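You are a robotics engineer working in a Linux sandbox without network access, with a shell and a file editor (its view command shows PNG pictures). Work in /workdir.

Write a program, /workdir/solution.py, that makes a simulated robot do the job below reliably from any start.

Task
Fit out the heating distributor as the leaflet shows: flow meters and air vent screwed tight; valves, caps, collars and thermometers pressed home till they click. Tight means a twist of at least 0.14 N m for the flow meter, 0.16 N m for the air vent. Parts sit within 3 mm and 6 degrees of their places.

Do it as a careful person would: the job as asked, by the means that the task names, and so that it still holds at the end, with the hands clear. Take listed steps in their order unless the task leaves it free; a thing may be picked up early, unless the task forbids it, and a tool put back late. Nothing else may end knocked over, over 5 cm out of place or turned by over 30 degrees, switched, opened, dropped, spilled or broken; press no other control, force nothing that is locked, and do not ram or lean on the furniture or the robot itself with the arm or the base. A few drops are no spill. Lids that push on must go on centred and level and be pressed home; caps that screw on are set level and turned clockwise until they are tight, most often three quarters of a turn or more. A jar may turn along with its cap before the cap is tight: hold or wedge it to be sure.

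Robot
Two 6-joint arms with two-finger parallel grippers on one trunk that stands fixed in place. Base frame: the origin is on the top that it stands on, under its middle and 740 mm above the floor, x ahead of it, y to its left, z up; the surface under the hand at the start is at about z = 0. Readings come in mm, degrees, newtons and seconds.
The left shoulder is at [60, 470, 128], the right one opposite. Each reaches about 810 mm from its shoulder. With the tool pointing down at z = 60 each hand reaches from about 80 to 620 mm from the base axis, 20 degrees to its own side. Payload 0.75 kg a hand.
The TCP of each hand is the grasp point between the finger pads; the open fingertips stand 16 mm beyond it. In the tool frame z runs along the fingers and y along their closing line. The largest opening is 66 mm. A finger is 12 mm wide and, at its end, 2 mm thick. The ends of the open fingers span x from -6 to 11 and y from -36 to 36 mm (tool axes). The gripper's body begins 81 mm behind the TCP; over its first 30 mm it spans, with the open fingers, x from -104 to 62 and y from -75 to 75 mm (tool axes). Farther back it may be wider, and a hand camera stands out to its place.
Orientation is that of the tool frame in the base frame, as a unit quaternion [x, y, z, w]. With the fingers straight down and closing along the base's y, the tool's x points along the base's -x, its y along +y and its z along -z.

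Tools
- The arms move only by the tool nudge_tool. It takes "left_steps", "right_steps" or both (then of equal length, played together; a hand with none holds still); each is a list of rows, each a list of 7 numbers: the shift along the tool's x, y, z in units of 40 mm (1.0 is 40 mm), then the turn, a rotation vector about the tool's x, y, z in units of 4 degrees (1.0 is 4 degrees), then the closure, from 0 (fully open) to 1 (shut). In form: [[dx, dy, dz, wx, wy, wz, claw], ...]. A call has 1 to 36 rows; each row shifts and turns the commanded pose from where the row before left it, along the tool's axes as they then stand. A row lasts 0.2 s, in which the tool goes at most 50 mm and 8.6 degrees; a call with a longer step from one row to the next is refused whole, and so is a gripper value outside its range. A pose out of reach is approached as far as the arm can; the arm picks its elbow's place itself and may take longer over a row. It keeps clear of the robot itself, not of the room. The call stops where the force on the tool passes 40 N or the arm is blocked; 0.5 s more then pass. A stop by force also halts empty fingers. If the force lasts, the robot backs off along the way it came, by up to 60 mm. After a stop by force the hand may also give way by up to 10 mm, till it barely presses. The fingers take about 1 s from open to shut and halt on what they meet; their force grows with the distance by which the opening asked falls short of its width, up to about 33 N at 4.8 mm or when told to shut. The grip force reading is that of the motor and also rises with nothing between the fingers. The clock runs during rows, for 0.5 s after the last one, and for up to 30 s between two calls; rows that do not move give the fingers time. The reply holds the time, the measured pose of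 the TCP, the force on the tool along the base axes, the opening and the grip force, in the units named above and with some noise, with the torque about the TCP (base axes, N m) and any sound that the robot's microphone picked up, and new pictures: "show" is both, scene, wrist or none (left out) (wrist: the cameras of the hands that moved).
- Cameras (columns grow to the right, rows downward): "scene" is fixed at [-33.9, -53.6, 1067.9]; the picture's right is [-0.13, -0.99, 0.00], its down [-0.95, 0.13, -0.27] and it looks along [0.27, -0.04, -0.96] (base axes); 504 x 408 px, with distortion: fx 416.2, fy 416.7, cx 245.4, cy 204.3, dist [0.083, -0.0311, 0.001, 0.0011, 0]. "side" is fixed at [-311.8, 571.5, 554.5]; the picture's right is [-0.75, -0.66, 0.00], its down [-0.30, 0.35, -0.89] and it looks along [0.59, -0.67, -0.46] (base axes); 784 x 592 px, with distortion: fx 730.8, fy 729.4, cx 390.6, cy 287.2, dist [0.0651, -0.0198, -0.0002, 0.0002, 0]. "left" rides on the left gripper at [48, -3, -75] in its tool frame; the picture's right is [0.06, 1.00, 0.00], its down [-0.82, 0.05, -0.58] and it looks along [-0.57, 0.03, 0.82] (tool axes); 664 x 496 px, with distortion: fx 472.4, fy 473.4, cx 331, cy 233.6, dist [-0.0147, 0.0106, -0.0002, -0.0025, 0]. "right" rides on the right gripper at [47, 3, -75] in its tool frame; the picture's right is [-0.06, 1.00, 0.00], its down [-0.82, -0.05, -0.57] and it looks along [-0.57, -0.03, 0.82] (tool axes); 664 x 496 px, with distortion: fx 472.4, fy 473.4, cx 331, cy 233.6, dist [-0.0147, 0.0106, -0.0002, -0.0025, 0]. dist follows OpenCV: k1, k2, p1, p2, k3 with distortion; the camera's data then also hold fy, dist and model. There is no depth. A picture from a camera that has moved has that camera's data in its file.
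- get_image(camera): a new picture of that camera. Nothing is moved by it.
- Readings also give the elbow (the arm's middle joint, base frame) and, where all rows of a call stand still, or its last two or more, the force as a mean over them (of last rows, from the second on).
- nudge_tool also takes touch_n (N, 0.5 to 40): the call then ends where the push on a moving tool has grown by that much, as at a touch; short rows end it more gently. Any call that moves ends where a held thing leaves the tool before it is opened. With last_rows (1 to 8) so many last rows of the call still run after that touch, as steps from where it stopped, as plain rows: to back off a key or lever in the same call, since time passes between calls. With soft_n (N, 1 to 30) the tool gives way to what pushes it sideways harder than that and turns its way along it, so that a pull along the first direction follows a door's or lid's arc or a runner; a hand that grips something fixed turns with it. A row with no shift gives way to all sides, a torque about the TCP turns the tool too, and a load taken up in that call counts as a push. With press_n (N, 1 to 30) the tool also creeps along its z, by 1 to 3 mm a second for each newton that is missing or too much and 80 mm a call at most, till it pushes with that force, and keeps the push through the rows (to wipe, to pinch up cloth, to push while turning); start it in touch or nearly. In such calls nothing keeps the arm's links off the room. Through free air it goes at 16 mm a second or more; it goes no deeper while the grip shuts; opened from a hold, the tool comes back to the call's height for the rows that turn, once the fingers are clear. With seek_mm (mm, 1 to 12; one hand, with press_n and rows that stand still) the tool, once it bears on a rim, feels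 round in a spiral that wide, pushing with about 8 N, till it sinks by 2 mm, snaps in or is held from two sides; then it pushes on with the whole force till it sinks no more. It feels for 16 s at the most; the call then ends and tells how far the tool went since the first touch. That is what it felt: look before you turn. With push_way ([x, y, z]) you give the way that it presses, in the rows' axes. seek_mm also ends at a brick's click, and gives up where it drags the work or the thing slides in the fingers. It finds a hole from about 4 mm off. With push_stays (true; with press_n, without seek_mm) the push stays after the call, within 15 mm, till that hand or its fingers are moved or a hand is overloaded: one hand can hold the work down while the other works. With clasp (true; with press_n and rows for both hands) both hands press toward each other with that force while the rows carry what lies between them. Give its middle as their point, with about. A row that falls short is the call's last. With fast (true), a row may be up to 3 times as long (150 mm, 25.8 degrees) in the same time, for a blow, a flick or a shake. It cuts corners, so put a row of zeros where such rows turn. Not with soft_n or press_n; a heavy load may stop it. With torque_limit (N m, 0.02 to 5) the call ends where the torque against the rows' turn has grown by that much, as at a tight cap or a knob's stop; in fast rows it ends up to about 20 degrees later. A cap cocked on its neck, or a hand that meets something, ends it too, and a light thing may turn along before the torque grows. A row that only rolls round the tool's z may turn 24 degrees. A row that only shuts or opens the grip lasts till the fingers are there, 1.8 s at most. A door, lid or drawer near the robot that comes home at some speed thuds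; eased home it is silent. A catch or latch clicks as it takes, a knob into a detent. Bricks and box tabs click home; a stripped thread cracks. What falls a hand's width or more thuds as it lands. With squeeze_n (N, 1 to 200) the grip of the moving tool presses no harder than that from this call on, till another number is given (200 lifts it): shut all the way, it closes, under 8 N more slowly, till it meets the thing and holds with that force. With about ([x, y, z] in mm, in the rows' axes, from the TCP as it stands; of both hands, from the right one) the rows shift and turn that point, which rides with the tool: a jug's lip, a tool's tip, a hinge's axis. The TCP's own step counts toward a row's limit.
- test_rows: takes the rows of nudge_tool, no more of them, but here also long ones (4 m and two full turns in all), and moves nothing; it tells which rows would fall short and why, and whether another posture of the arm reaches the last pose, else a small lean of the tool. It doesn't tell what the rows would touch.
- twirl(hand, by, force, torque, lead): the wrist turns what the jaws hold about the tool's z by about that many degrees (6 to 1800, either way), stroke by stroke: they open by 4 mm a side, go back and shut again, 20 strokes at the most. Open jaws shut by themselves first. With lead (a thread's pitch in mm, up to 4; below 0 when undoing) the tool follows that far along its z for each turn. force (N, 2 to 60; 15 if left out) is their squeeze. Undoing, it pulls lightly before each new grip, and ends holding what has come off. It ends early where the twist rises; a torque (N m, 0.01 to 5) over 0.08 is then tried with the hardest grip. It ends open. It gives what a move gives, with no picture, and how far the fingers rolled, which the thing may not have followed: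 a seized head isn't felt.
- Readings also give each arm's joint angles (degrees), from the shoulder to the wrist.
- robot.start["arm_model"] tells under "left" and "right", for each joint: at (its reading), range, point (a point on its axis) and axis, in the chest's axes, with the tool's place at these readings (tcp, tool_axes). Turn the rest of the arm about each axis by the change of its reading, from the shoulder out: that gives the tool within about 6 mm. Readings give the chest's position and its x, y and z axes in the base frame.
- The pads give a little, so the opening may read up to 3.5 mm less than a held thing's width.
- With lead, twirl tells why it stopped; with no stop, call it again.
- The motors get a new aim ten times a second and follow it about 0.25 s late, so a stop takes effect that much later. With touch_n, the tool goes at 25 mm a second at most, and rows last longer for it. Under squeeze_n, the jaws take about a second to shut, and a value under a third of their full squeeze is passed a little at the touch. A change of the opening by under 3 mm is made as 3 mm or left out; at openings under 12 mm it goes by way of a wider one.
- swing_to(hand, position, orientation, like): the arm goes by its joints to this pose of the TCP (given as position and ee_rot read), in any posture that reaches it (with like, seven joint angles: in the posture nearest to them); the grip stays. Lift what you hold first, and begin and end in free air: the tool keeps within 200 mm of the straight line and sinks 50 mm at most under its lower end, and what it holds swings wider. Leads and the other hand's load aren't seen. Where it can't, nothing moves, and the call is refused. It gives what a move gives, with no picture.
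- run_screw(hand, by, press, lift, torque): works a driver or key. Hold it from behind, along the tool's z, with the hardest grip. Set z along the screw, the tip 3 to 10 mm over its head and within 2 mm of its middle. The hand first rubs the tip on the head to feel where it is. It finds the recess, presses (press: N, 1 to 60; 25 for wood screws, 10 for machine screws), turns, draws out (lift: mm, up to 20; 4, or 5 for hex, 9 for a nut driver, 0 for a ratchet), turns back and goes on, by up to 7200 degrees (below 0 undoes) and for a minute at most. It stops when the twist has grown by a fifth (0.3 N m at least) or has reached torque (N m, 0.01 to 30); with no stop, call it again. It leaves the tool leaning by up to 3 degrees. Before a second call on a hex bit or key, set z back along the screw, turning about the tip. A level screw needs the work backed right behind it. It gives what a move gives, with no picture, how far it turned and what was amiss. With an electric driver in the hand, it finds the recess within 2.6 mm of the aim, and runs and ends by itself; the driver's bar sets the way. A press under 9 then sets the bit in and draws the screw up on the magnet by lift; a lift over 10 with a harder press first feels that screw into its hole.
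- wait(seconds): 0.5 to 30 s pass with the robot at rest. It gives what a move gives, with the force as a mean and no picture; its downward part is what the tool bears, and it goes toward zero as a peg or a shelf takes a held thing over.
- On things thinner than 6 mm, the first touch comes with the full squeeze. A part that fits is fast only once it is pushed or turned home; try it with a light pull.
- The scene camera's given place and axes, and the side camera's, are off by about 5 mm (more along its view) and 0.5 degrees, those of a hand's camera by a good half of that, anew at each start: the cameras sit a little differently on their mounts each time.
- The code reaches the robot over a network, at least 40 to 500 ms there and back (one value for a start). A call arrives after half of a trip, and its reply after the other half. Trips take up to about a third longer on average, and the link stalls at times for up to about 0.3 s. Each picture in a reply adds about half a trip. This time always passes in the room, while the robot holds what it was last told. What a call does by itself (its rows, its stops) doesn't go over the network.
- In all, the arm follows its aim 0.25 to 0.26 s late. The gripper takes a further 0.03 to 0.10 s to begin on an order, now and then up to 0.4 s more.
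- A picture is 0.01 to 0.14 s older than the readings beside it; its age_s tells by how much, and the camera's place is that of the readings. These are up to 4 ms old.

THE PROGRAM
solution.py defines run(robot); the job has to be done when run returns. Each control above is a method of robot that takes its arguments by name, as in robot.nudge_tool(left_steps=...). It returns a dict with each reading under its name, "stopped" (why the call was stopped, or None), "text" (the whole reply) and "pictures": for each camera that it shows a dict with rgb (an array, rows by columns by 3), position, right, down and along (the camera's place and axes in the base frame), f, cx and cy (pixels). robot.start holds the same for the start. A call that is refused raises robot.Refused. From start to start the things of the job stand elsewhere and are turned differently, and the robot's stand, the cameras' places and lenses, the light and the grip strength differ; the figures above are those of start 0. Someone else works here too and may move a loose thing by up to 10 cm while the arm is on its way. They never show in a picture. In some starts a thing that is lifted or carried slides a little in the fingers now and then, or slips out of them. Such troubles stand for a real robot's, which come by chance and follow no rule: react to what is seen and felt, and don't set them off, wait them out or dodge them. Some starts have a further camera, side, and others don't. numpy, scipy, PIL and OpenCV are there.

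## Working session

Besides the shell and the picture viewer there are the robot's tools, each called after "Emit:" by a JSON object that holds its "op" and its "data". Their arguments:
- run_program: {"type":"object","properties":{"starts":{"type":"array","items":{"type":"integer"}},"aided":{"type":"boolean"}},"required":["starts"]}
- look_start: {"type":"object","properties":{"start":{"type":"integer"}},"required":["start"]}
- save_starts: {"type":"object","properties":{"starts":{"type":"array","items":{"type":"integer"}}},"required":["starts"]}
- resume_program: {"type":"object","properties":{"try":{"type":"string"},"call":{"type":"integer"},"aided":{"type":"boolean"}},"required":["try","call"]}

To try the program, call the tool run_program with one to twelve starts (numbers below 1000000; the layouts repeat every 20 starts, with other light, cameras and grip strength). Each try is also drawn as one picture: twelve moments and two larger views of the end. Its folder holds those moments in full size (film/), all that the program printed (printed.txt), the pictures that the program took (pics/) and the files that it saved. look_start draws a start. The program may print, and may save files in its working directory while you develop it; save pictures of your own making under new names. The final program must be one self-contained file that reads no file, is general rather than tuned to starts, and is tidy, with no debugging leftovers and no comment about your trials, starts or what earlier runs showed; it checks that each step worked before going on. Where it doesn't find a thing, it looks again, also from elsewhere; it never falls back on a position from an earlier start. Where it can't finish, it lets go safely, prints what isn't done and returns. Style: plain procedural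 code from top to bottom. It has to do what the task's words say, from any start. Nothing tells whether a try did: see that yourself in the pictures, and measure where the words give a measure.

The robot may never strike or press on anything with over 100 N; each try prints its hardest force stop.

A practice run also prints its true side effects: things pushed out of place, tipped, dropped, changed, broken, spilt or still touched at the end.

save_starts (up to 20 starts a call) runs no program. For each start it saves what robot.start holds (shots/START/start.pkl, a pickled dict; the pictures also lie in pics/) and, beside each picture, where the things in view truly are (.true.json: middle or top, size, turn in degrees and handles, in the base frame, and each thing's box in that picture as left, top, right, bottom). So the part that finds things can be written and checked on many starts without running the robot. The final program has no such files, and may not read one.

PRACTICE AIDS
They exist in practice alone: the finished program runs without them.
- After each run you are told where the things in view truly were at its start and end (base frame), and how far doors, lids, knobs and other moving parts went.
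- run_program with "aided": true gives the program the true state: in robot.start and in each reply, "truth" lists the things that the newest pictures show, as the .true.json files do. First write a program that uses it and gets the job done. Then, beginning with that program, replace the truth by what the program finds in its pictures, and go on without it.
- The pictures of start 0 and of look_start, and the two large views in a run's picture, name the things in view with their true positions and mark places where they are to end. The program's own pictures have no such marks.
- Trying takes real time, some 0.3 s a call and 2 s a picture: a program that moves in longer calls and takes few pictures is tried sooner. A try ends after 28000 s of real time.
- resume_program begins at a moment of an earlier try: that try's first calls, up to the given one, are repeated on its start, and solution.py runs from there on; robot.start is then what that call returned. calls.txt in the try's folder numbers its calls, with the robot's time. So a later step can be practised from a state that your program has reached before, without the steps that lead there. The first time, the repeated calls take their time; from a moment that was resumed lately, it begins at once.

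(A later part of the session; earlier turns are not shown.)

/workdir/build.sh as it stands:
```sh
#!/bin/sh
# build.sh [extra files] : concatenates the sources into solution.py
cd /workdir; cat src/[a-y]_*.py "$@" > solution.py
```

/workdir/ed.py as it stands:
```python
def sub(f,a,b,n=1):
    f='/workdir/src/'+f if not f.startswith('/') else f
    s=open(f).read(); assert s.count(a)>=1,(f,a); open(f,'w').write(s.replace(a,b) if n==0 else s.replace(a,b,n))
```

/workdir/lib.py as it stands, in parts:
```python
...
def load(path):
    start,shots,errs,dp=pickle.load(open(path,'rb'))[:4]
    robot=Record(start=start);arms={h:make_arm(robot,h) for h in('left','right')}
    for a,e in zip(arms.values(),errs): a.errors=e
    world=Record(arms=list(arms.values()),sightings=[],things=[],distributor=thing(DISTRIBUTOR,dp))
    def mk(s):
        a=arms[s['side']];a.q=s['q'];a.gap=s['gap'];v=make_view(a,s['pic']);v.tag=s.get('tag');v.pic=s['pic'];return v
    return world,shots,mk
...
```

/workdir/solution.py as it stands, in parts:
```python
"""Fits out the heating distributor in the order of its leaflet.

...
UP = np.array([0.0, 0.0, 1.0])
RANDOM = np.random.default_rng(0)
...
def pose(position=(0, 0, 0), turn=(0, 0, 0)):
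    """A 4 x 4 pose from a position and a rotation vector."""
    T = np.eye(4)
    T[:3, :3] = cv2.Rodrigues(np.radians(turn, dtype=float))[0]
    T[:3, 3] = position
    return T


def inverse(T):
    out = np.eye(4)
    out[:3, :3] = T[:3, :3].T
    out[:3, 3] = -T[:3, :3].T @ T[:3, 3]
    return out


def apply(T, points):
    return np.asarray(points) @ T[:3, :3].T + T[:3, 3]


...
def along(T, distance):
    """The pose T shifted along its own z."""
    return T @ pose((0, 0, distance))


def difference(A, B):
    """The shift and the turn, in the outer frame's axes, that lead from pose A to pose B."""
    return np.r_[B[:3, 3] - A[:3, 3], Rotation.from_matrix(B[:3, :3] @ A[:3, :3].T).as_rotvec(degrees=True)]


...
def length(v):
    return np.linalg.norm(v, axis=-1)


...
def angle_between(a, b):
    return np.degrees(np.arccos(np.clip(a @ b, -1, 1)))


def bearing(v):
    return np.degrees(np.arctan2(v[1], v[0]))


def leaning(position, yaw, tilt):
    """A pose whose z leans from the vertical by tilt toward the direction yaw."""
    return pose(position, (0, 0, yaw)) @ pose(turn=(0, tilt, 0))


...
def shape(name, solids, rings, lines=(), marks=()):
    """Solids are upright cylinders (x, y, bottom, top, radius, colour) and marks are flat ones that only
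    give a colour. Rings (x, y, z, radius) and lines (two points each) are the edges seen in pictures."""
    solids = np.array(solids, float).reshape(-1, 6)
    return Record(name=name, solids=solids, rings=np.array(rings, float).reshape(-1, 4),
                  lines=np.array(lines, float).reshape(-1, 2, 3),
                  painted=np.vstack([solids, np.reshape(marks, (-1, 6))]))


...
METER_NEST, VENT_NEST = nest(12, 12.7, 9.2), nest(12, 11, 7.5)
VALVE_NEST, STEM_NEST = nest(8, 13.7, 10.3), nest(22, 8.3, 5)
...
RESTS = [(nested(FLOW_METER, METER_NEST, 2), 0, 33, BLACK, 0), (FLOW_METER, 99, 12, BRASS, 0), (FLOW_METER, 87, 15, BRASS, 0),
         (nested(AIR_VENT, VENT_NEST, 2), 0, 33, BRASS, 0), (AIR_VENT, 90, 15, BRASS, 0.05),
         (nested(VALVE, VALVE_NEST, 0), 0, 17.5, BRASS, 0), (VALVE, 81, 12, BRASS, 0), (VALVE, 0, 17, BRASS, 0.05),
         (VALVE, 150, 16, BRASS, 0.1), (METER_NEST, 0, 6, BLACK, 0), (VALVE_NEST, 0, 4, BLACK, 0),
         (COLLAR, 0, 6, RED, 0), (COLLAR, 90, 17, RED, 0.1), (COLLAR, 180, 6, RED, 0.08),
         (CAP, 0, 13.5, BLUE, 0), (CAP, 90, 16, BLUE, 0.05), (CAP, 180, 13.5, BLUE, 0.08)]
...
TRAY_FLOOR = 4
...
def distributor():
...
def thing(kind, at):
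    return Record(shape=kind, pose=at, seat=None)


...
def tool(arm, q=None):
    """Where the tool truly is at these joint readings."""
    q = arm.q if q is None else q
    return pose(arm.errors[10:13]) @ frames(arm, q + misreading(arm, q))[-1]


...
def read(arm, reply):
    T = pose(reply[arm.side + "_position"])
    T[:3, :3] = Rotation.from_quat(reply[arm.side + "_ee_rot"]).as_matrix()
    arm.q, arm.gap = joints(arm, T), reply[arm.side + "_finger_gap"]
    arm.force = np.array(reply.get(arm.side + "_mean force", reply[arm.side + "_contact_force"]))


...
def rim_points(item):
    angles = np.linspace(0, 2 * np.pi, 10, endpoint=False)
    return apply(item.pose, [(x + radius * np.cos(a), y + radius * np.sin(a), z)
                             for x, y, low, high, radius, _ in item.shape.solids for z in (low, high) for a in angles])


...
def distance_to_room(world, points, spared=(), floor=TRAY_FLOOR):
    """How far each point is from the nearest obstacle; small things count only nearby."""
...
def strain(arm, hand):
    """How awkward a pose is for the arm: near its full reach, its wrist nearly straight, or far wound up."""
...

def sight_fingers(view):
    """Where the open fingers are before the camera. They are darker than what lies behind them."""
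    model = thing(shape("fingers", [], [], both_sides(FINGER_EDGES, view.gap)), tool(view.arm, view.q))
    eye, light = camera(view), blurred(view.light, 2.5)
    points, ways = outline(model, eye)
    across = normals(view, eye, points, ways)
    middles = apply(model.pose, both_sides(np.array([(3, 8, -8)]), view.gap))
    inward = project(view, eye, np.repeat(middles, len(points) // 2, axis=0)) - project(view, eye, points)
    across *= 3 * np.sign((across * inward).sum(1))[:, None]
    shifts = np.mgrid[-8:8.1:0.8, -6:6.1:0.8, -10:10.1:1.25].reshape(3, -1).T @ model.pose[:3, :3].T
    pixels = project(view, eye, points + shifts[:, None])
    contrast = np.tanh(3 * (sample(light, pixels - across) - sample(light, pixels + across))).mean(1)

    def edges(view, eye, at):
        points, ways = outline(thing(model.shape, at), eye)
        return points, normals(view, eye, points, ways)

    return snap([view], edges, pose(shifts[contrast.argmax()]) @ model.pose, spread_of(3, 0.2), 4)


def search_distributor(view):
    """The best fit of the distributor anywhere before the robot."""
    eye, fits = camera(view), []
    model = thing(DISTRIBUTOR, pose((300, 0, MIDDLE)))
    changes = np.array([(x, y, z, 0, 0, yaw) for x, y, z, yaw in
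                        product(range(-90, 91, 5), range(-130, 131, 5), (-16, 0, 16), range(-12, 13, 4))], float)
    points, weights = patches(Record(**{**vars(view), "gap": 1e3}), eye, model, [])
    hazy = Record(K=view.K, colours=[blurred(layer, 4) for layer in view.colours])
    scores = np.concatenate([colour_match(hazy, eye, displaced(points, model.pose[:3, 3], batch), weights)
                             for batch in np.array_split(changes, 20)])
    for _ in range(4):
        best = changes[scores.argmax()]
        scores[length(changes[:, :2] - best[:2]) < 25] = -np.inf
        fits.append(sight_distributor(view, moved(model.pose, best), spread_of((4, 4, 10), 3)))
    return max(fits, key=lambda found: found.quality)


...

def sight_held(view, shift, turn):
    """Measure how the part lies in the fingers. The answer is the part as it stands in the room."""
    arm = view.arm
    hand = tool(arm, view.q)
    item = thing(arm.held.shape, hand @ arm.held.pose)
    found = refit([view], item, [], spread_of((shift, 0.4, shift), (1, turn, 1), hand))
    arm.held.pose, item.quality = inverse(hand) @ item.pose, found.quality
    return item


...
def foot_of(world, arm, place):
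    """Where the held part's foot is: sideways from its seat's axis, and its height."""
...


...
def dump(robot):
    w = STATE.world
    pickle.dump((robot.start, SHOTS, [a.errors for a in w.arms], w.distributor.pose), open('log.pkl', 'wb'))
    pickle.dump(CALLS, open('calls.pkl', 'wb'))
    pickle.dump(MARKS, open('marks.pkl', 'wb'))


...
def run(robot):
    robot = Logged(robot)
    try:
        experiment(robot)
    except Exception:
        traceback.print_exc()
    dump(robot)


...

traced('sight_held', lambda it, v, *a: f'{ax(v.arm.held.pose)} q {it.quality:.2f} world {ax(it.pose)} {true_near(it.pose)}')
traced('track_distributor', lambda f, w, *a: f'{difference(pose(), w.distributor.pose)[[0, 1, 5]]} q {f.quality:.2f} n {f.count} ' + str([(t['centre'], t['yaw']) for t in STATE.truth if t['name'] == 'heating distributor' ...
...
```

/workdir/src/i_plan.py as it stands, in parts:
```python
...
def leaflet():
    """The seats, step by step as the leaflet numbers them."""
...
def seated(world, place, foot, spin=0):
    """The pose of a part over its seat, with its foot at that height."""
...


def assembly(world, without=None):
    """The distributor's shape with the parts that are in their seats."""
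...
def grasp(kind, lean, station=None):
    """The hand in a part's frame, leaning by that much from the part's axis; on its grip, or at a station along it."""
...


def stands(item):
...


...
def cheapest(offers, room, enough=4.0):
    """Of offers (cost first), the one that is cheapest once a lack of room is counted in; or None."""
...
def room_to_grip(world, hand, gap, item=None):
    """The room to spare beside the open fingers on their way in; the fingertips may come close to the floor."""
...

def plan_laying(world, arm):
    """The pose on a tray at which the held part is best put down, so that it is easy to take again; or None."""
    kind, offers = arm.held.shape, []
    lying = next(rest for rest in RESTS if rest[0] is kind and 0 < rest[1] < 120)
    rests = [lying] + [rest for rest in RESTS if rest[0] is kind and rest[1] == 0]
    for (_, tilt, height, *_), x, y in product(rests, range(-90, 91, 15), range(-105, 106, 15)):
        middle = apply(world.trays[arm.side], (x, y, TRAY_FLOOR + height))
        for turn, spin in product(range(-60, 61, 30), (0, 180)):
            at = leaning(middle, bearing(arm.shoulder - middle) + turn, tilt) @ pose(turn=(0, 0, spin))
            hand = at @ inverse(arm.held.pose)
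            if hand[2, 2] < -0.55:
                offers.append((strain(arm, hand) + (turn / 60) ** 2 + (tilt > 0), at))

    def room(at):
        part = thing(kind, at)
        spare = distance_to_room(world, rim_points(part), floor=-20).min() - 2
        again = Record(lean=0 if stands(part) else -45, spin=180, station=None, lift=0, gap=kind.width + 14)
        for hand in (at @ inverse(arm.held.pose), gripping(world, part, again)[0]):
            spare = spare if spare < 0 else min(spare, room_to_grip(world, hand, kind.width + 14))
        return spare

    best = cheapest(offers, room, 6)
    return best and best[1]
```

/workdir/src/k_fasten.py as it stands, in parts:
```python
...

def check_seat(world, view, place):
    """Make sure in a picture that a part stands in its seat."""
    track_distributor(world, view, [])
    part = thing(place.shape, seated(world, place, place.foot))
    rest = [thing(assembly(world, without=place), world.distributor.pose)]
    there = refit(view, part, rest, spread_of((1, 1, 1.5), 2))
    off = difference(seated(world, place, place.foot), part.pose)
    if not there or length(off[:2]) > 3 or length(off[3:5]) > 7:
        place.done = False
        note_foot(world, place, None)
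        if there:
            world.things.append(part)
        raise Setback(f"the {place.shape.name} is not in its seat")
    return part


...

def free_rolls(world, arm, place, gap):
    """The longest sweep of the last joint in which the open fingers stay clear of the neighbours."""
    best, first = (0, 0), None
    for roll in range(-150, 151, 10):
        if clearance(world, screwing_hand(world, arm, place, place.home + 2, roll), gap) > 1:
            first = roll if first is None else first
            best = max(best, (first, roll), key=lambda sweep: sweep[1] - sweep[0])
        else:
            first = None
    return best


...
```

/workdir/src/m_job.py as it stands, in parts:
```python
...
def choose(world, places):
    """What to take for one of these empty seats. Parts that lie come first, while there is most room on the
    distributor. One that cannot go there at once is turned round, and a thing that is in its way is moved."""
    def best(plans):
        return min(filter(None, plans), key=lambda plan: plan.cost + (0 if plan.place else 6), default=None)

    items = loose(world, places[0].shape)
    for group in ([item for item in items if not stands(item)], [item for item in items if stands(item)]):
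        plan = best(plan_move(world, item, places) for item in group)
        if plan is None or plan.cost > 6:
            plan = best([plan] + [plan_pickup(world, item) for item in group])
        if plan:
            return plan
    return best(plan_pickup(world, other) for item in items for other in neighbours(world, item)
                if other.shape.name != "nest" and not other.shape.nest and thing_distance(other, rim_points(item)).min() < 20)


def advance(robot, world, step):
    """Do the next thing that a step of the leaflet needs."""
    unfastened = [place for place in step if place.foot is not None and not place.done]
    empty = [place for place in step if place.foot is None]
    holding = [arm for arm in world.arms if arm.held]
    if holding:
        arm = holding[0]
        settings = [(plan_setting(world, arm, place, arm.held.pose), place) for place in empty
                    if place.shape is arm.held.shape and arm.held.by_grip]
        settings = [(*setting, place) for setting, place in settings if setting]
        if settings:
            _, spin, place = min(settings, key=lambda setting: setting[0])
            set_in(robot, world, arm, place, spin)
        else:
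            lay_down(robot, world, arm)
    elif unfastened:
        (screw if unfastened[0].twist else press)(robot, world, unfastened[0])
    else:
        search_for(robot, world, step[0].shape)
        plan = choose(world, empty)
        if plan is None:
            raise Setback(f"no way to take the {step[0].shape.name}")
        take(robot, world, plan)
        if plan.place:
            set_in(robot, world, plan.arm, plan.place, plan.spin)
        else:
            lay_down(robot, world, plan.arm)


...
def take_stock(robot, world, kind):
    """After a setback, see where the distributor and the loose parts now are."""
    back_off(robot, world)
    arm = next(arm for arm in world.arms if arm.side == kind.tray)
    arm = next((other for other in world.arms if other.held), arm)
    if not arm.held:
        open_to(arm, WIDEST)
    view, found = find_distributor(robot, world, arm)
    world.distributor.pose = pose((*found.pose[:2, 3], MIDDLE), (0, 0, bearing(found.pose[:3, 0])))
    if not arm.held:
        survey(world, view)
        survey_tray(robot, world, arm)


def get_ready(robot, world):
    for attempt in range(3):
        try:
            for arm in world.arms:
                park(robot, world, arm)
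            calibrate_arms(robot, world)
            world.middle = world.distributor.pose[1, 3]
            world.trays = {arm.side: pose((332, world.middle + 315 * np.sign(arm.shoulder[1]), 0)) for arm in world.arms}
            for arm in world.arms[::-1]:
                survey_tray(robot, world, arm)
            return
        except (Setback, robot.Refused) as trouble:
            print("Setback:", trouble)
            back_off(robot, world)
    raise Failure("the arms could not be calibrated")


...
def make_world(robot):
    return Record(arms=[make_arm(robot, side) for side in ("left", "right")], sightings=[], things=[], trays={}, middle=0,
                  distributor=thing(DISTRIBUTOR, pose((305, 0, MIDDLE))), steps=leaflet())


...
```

```bash
cd /workdir; python3 - <<'E'
from ed import sub
s=open('src/i_plan.py').read()
a=s.index('def plan_laying(')
s=s[:a]+'''def plan_laying(world, arm):
    """The pose on a tray at which the held part is best put down, so that it is easy to take again; or None."""
    kind, offers = arm.held.shape, []
    rests = [rest for rest in RESTS if rest[0] is kind]
    rests = [rest for rest in rests if rest[1] == 0] + [rest for rest in rests if 0 < rest[1] < 120][:1]
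    for (_, tilt, height, *_), x, y in product(rests, range(-90, 91, 15), range(-105, 106, 15)):
        middle = apply(world.trays[arm.side], (x, y, TRAY_FLOOR + height))
        for turn, spin in product(range(-60, 61, 30), (0, 180)):
            at = leaning(middle, bearing(arm.shoulder - middle) + turn, tilt)
            again = at @ pose(turn=(0, 0, 180)) @ grasp(kind, -45 if tilt else 0)
            at = at @ pose(turn=(0, 0, spin))
            hand = at @ inverse(arm.held.pose)
            if hand[2, 2] < -0.55:
                cost = strain(arm, hand) + strain(arm, again) + (turn / 60) ** 2 + (tilt > 0) + 0.3 * RANDOM.random()
                offers.append((cost, at, hand, again))

    def room(at, *hands):
        spare = distance_to_room(world, rim_points(thing(kind, at)), floor=-20).min() - 2
        for hand in hands:
            spare = spare if spare < 0 else min(spare, room_to_grip(world, hand, kind.width + 14))
        return spare

    best = cheapest(offers, room, 8)
    return best and best[1]
'''
open('src/i_plan.py','w').write(s)
sub('m_job.py','if plan is None or plan.cost > 6:','if plan is None or (plan.cost > 6 and not stands(plan.item)):')
E
cat > h2.py <<'E'


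# ---- dev harness
import pickle, time, os, traceback, copy
np.set_printoptions(suppress=True, linewidth=220, precision=1, formatter={'float': lambda x: f'{x:.1f}'})
SHOTS, CALLS, MARKS, STATE = [], [], {}, Record(tag='', world=None, truth=[], base=0, log=[], now=0, arms=[])
_print = print


def note(*words):
    STATE.log.append(f'[{STATE.base + len(CALLS)} {STATE.now:.0f}s] ' + ' '.join(map(str, words)))


def print(*words):
    note('!!', *words)
    _print(f'[{STATE.base + len(CALLS)}]', *[str(w)[:150] for w in words])


class Logged:
    def __init__(self, robot):
        self.robot, self.start, self.Refused = robot, robot.start, robot.Refused

    def __getattr__(self, name):
        method = getattr(self.robot, name)

        def call(**args):
            t = time.time()
            reply = method(**args)
            CALLS.append(dict(name=name, args=args, wall=time.time() - t, tag=STATE.tag, at=t, aims=[a.aim.copy() for a in STATE.world.arms],
                              reply={k: v for k, v in reply.items() if k != 'pictures'}))
            STATE.now = reply.get('time_s', STATE.now)
            if reply.get('truth'):
                STATE.truth = reply['truth']
            if reply.get('stopped') or reply.get('heard'):
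                note('   *', reply.get('heard'), (reply.get('stopped') or '')[:130])
            return reply
        return call


_make_view = make_view


def make_view(arm, pic):
    ok, png = cv2.imencode('.png', np.ascontiguousarray(pic['rgb']), [cv2.IMWRITE_PNG_COMPRESSION, 1])
    SHOTS.append(dict(side=arm.side, q=arm.q, gap=arm.gap, pic={**pic, 'rgb': png}, tag=STATE.tag, call=STATE.base + len(CALLS),
                      world=pickle.dumps(Record(**{**vars(STATE.world), 'sightings': []})), truth=STATE.truth))
    return _make_view(arm, pic)


def relink(world):
    kinds = [r[0] for r in RESTS] + [r[0].bare for r in RESTS] + [METER_NEST, VENT_NEST, VALVE_NEST, STEM_NEST]
    def same(s):
        return min((k for k in kinds if k.name == s.name and (k.nest is None) == (s.nest is None)), key=lambda k: abs(k.half - s.half) + abs(k.solids[0, 4] - s.solids[0, 4]))
    for t in world.things + [a.held for a in world.arms if a.held]:
        t.shape = same(t.shape)
    fresh = leaflet()
    for new, old in zip(sum(fresh, []), sum(world.steps, [])):
        new.foot, new.done = old.foot, old.done
    world.steps = fresh
    world.distributor.shape = assembly(world)
    return world


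def ax(T):
    return np.r_[T[:3, 3], bearing(T[:3, 2]), angle_between(T[:3, 2], UP)]


def true_near(T):
    near = [t for t in STATE.truth if 'centre' in t and t['name'] != 'heating distributor']
    t = min(near, key=lambda t: length(np.array(t['centre']) - T[:3, 3])) if near else None
    return t and f"true {t['name'][:7]} {t['centre']} {t['tilt']}" or ''


def traced(name, report, before=None):
    plain = globals()[name]
    def call(*args, **kw):
        if before:
            before(*args, **kw)
        try:
            out = plain(*args, **kw)
        except Exception as e:
            note(' ', name, 'raised', repr(e)[:100])
            raise
        text = report(out, *args, **kw)
        if text is not None:
            note(' ', name, text)
        return out
    globals()[name] = call


def mark(robot, world, step):
    STATE.tag = f'{step[0].shape.name}'
    MARKS[STATE.base + len(CALLS)] = pickle.dumps(world)
    note('## mark', STATE.base + len(CALLS), STATE.tag)


def listing(world):
    return '\n      '.join(f'{t.shape.name:17s}{"n" if t.shape.nest else " "} {ax(t.pose)} q{getattr(t, "quality", 0):.2f} c{getattr(t, "colour", 0):.2f}' for t in sorted(world.things, key=lambda t: (t.pose[1, 3] > 0, t.shape.name)))


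traced('advance', lambda *a: None, mark)
traced('sight_fingers', lambda f, v: f'{v.arm.side} q {f.quality:.2f}')
traced('sight_distributor', lambda f, w, v, g, s: f'{difference(w.distributor.pose, f.pose)} q {f.quality:.2f} n {f.count}')
traced('calibrate', lambda m, w: f'misfit {m:.2f}')
traced('calibrate_arms', lambda m, r, w: f'{difference(pose(), w.distributor.pose)}\n   {w.arms[0].errors}\n   {w.arms[1].errors}')
traced('survey_tray', lambda m, r, w, arm, *a: f'{arm.side} {difference(pose(), w.trays[arm.side])[[0, 1, 5]]}' + '\n      ' + listing(Record(things=[t for t in w.things if (t.pose[1, 3] > w.middle) == (arm.side == 'left')])))
traced('refit', lambda ok, v, it, *a: f'{it.shape.name} {ax(it.pose) if it.shape.name != "distributor" else difference(pose(), it.pose)[[0, 1, 5]]} q {it.quality:.2f} c {it.colour:.2f} {true_near(it.pose) if it.shape.name != "distributor" else ""}')
traced('sight_held', lambda it, v, *a: f'{ax(v.arm.held.pose)}')
traced('choose', lambda p, w, places: p and f'{p.item.shape.name} {ax(p.item.pose)} cost {p.cost:.1f} {p.arm.side} {vars(p.grip)} -> {p.place and (p.place.y, p.spin)}' or 'None')
traced('take', lambda f, r, w, plan: f'gap {plan.arm.gap} held {ax(plan.arm.held.pose)}')
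traced('plan_laying', lambda at, *a: 'None' if at is None else ax(at))
traced('lower', lambda ok, r, w, arm, place, spin, aside: f'{place.shape.name} {ok} foot {foot_of(w, arm, place)} rest {place.rest} q {np.degrees(arm.q).round()} {true_near(tool(arm) @ arm.held.pose)}')
traced('foot_of', lambda f, w, arm, place: f'{f} F {CALLS[-1]["reply"][arm.side + "_contact_force"]}')
traced('check_seat', lambda it, w, v, place: f'off {difference(seated(w, place, place.foot), it.pose)[:5]}')
traced('free_rolls', lambda s, w, arm, *a: f'{arm.side} {s}')
traced('roll_by', lambda r, rb, arm, angle, *a, **k: None if angle < 0 else f'{angle:.0f} -> q {np.degrees(arm.q).round()} at {tool(arm)[:3, 3]} twist {arm.twist:.2f} gap {arm.gap}')
traced('relax', lambda r, rb, arm: None, lambda rb, arm: note('  relax from', along(tool(arm), 17)[:3, 3], 'F', CALLS and CALLS[-1]['reply'][arm.side + '_contact_force']))

_make_world, _get_ready, _run = make_world, get_ready, run


def make_world(robot):
    STATE.world = _make_world(robot)
    if robot.start['time_s'] > 0:
        folder, STATE.base = open('/workdir/resume.txt').read().split()
        STATE.base = int(STATE.base)
        STATE.world = relink(pickle.loads(pickle.load(open(f'/workdir/runs/{folder}/marks.pkl', 'rb'))[STATE.base]))
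    return STATE.world


def get_ready(robot, world):
    if not STATE.base:
        _get_ready(robot, world)


def run(robot):
    robot, began = Logged(robot), time.time()
    try:
        globals().get('experiment', _run)(robot)
    except Exception:
        note(traceback.format_exc())
        traceback.print_exc()
    _print(f'calls {len(CALLS)} sim {STATE.now:.0f} wall {time.time() - began:.0f} cpu {time.process_time():.0f}')
    open('trace.txt', 'w').write('\n'.join(STATE.log) + '\n')
    pickle.dump((robot.start, SHOTS), open('log.pkl', 'wb'))
    pickle.dump(CALLS, open('calls.pkl', 'wb'))
    pickle.dump(MARKS, open('marks.pkl', 'wb'))
E
export OMP_NUM_THREADS=1 OPENBLAS_NUM_THREADS=1; (python3 t12.py 20 28 14 34 13 > /tmp/a.txt & python3 t12.py 40 41 42 43 44 > /tmp/b.txt; wait); cat /tmp/a.txt /tmp/b.txt | cut -c1-300; ./build.sh h2.py; python3 -c "import solution"; python3 -m pyflakes solution.py 2>&1 | head
```

```text
20 13 flow /L 3.6 r -60 | RELAY flow  4.9 -105 st 37 lift 0 gap 14  | flow /L 2.6 r -45 | RELAY valve 1.1 75 st None lift 0 gap 14  | valve/L 1.6 l -25 | RELAY valve 3.4 -75 st None lift 0 gap 14  | valve/L 1.4 l 35
28 15 RELAY flow  4.1 -75 st 46 lift 0 gap 7  | flow /L 2.9 r -45 | RELAY flow  6.6 -75 st 37 lift 0 gap 7  | flow /L 2.9 r -45 | RELAY valve 0.8 -75 st None lift 0 gap 14  | valve/L 2.2 l -40 | RELAY valve 0.1 -75 st None lift 0 gap 14  | valve/L 1.8 l 40
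14 14 RELAY flow  0.0 90 st None lift 0 gap 14  | flow /L 2.6 r -45 | valve/L 7.7 l 65 | RELAY cap 2.2 45 st None lift 0 gap 14  | valve/L 4.9 l -45
34 11 flow /L 4.3 r -60 | valve/L 7.1 l 60 | RELAY cap 2.2 45 st None lift 0 gap 14  | valve/L 2.7 l -45
13 9 flow /L 5.1 r 65 | RELAY flow  0.1 -90 st None lift 0 gap 14  | flow /L 2.6 r -45 | valve/L 3.4 l 60 | valve/L 4.5 l -55 | red t 7.2 r 45
40 10 flow /L 5.7 r -60 | RELAY flow  2.3 -105 st 55 lift 0 gap 14  | flow /L 2.6 r -45 | valve/L 4.7 l 40 | valve/L 5.8 l -60
41 11 flow /L 3.1 r -55 | RELAY flow  5.1 120 st None lift 0 gap 14  | flow /L 3.1 r -45 | valve/L 2.5 l -40 | RELAY valve 2.6 90 st None lift 0 gap 14  | valve/L 1.9 l 40 | red t 5.6 r 45
42 10 flow /L 5.7 r -60 | RELAY flow  2.4 -90 st 46 lift 0 gap 14  | flow /L 3.0 r -45 | valve/L 6.9 l -50 | RELAY valve 1.6 75 st None lift 0 gap 14  | valve/L 1.9 l 45
43 8 flow /L 5.0 r -50 | RELAY flow  1.8 105 st None lift 0 gap 14  | flow /L 2.6 r -45 | valve/L 4.0 l -65 | RELAY valve 2.0 75 st 7 lift 0 gap 14  | valve/L 1.4 l 35
44 11 RELAY flow  2.1 105 st 37 lift 0 gap 14  | flow /L 3.1 r -45 | valve/L 4.0 l -65 | RELAY valve 2.5 -90 st 7 lift 0 gap 14  | valve/L 2.2 l -35
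python3.13: No module named pyflakes
```

Emit:
{"op": "run_program", "data": {"starts": [0,1], "aided": true}}

```text
start 0: the program ran to its end; ended at 2216 s after 728 calls; force stops 0; side effects: none; picture: runs/017_start0/film.png
truly, at the start (base frame, mm): heating distributor middle [290.0, -45.0, 47.0], turned -90.0 degrees; valve insert middle [338.0, 341.0, 21.0], turned -90.0 degrees; valve cap middle [268.0, 341.0, 18.0], turned -90.0 degrees; flow meter middle [329.0, -246.0, 19.0], turned -121.0 degrees; locking collar middle [247.0, -262.0, 10.0], turned 167.0 degrees; valve insert middle [324.0, 228.0, 16.0], turned 68.0 degrees; valve cap middle [296.0, 277.0, 18.0], turned 148.0 degrees; flow meter middle [311.0, -340.0, 16.0], turned -42.0 degrees; locking collar middle [260.0, -365.0, 10.0], turned -90.0 degrees; valve insert middle [240.0, 289.0, 16.0], turned 19.0 degrees; valve cap middle [240.0, 176.0, 18.0], turned 161.0 degrees; flow meter middle [330.0, -443.0, 37.0], turned -90.0 degrees; locking collar middle [260.0, -443.0, 10.0], turned -90.0 degrees; air vent middle [400.0, -443.0, 37.0], turned -90.0 degrees; red thermometer middle [400.0, -287.0, 23.0], turned -90.0 degrees; blue thermometer middle [407.0, 263.0, 23.0], turned -90.0 degrees
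truly, at the end (base frame, mm): heating distributor middle [290.0, -45.0, 47.0], turned -90.0 degrees; valve insert middle [338.0, 341.0, 21.0], turned -90.0 degrees; valve cap middle [268.0, 341.0, 18.0], turned -90.0 degrees; flow meter middle [330.0, -51.0, 105.0], turned 145.0 degrees; locking collar middle [330.0, 5.0, 98.0], turned 123.0 degrees; valve insert middle [324.0, 228.0, 16.0], turned 68.0 degrees; valve cap middle [296.0, 277.0, 18.0], turned 148.0 degrees; flow meter middle [330.0, -107.0, 105.0], turned 152.0 degrees; locking collar middle [330.0, -107.0, 96.0], turned -70.0 degrees; valve insert middle [240.0, 289.0, 16.0], turned 19.0 degrees; valve cap middle [240.0, 176.0, 18.0], turned 161.0 degrees; flow meter middle [330.0, 5.0, 105.0], turned -165.0 degrees; locking collar middle [330.0, -51.0, 96.0], turned -42.0 degrees; air vent middle [330.0, -163.0, 105.0], turned -154.0 degrees; red thermometer middle [400.0, -287.0, 23.0], turned -90.0 degrees; blue thermometer middle [407.0, 263.0, 23.0], turned -90.0 degrees
[325] Setback: the collar did not click
[344] Setback: the collar did not click
[363] Setback: the collar did not click
[382] Setback: the collar did not click
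[401] Setback: the collar did not click
[420] Setback: the collar did not click
[439] Setback: the collar did not click
[458] Setback: the collar did not click
[477] Setback: the collar did not click
[496] Setback: the collar did not click
[515] Setback: the collar did not click
[534] Setback: the collar did not click
[553] Setback: the collar did not click
[572] Setback: the collar did not click
[591] Setback: the collar did not click
[610] Setback: the collar did not click
[629] Setback: the collar did not click
[648] Setback: the collar did not click
[667] Setback: the collar did not click
[686] Setback: the collar did not click
[705] Setback: the collar did not click
[724] Setback: the collar did not click
[724] Stopped: the collar could not be fitted
[728] Not done: collar, valve insert, valve insert, valve insert, cap, cap, cap, red thermometer, blue thermometer
calls 728 sim 2216 wall 2551 cpu 199

start 1: the program ran to its end; ended at 1691 s after 657 calls; force stops 6, the hardest at 40 N; side effects: none; picture: runs/017_start1/film.png
truly, at the start (base frame, mm): heating distributor middle [309.0, 40.0, 47.0], turned -89.0 degrees; valve insert middle [331.0, 434.0, 21.0], turned -89.0 degrees; valve cap middle [261.0, 433.0, 18.0], turned -89.0 degrees; flow meter middle [313.0, -173.0, 16.0], turned -64.0 degrees; locking collar middle [255.0, -155.0, 10.0], turned -76.0 degrees; valve insert middle [359.0, 309.0, 16.0], turned 6.0 degrees; valve cap middle [281.0, 329.0, 18.0], turned -69.0 degrees; flow meter middle [364.0, -269.0, 16.0], turned -115.0 degrees; locking collar middle [245.0, -250.0, 10.0], turned -41.0 degrees; valve insert middle [339.0, 247.0, 16.0], turned 158.0 degrees; valve cap middle [274.0, 270.0, 18.0], turned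 96.0 degrees; flow meter middle [330.0, -343.0, 37.0], turned -90.0 degrees; locking collar middle [260.0, -343.0, 10.0], turned -90.0 degrees; air vent middle [400.0, -343.0, 37.0], turned -90.0 degrees; red thermometer middle [400.0, -187.0, 23.0], turned -90.0 degrees; blue thermometer middle [403.0, 358.0, 23.0], turned -89.0 degrees
truly, at the end (base frame, mm): heating distributor middle [308.0, 39.0, 47.0], turned -90.0 degrees; valve insert middle [331.0, 434.0, 21.0], turned -89.0 degrees; valve cap middle [261.0, 433.0, 18.0], turned -89.0 degrees; flow meter middle [349.0, 34.0, 105.0], turned -62.0 degrees; locking collar middle [257.0, -151.0, 10.0], turned -76.0 degrees; valve insert middle [359.0, 309.0, 16.0], turned 6.0 degrees; valve cap middle [281.0, 329.0, 18.0], turned -69.0 degrees; flow meter middle [349.0, -22.0, 107.0], turned 46.0 degrees; locking collar middle [349.0, -23.0, 98.0], turned -19.0 degrees; valve insert middle [339.0, 247.0, 16.0], turned 158.0 degrees; valve cap middle [274.0, 270.0, 18.0], turned 96.0 degrees; flow meter middle [348.0, 90.0, 105.0], turned -67.0 degrees; locking collar middle [261.0, -339.0, 10.0], turned -91.0 degrees; air vent middle [349.0, -78.0, 105.0], turned -170.0 degrees; red thermometer middle [402.0, -184.0, 23.0], turned -90.0 degrees; blue thermometer middle [403.0, 358.0, 23.0], turned -89.0 degrees
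[255] Setback: the collar did not click
[271] Setback: the collar did not click
[287] Setback: the collar did not click
[303] Setback: the collar did not click
[319] Setback: the collar did not click
[335] Setback: the collar did not click
[350] Setback: the collar did not click
[366] Setback: the collar did not click
[382] Setback: the collar did not click
[398] Setback: the collar did not click
[414] Setback: the collar did not click
[430] Setback: the collar did not click
[446] Setback: the collar did not click
[461] Setback: the collar did not click
[477] Setback: the collar did not click
[493] Setback: the collar did not click
[509] Setback: the collar did not click
[525] Setback: the collar did not click
[540] Setback: the collar did not click
[556] Setback: the collar did not click
[572] Setback: the collar did not click
[588] Setback: the collar did not click
[604] Setback: the collar did not click
[620] Setback: the collar did not click
[636] Setback: the collar did not click
[652] Setback: the collar did not click
[652] Stopped: the collar could not be fitted
[657] Not done: collar, collar, collar, valve insert, valve insert, valve insert, cap, cap, cap, red thermometer, blue thermometer
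calls 657 sim 1691 wall 2062 cpu 186
```

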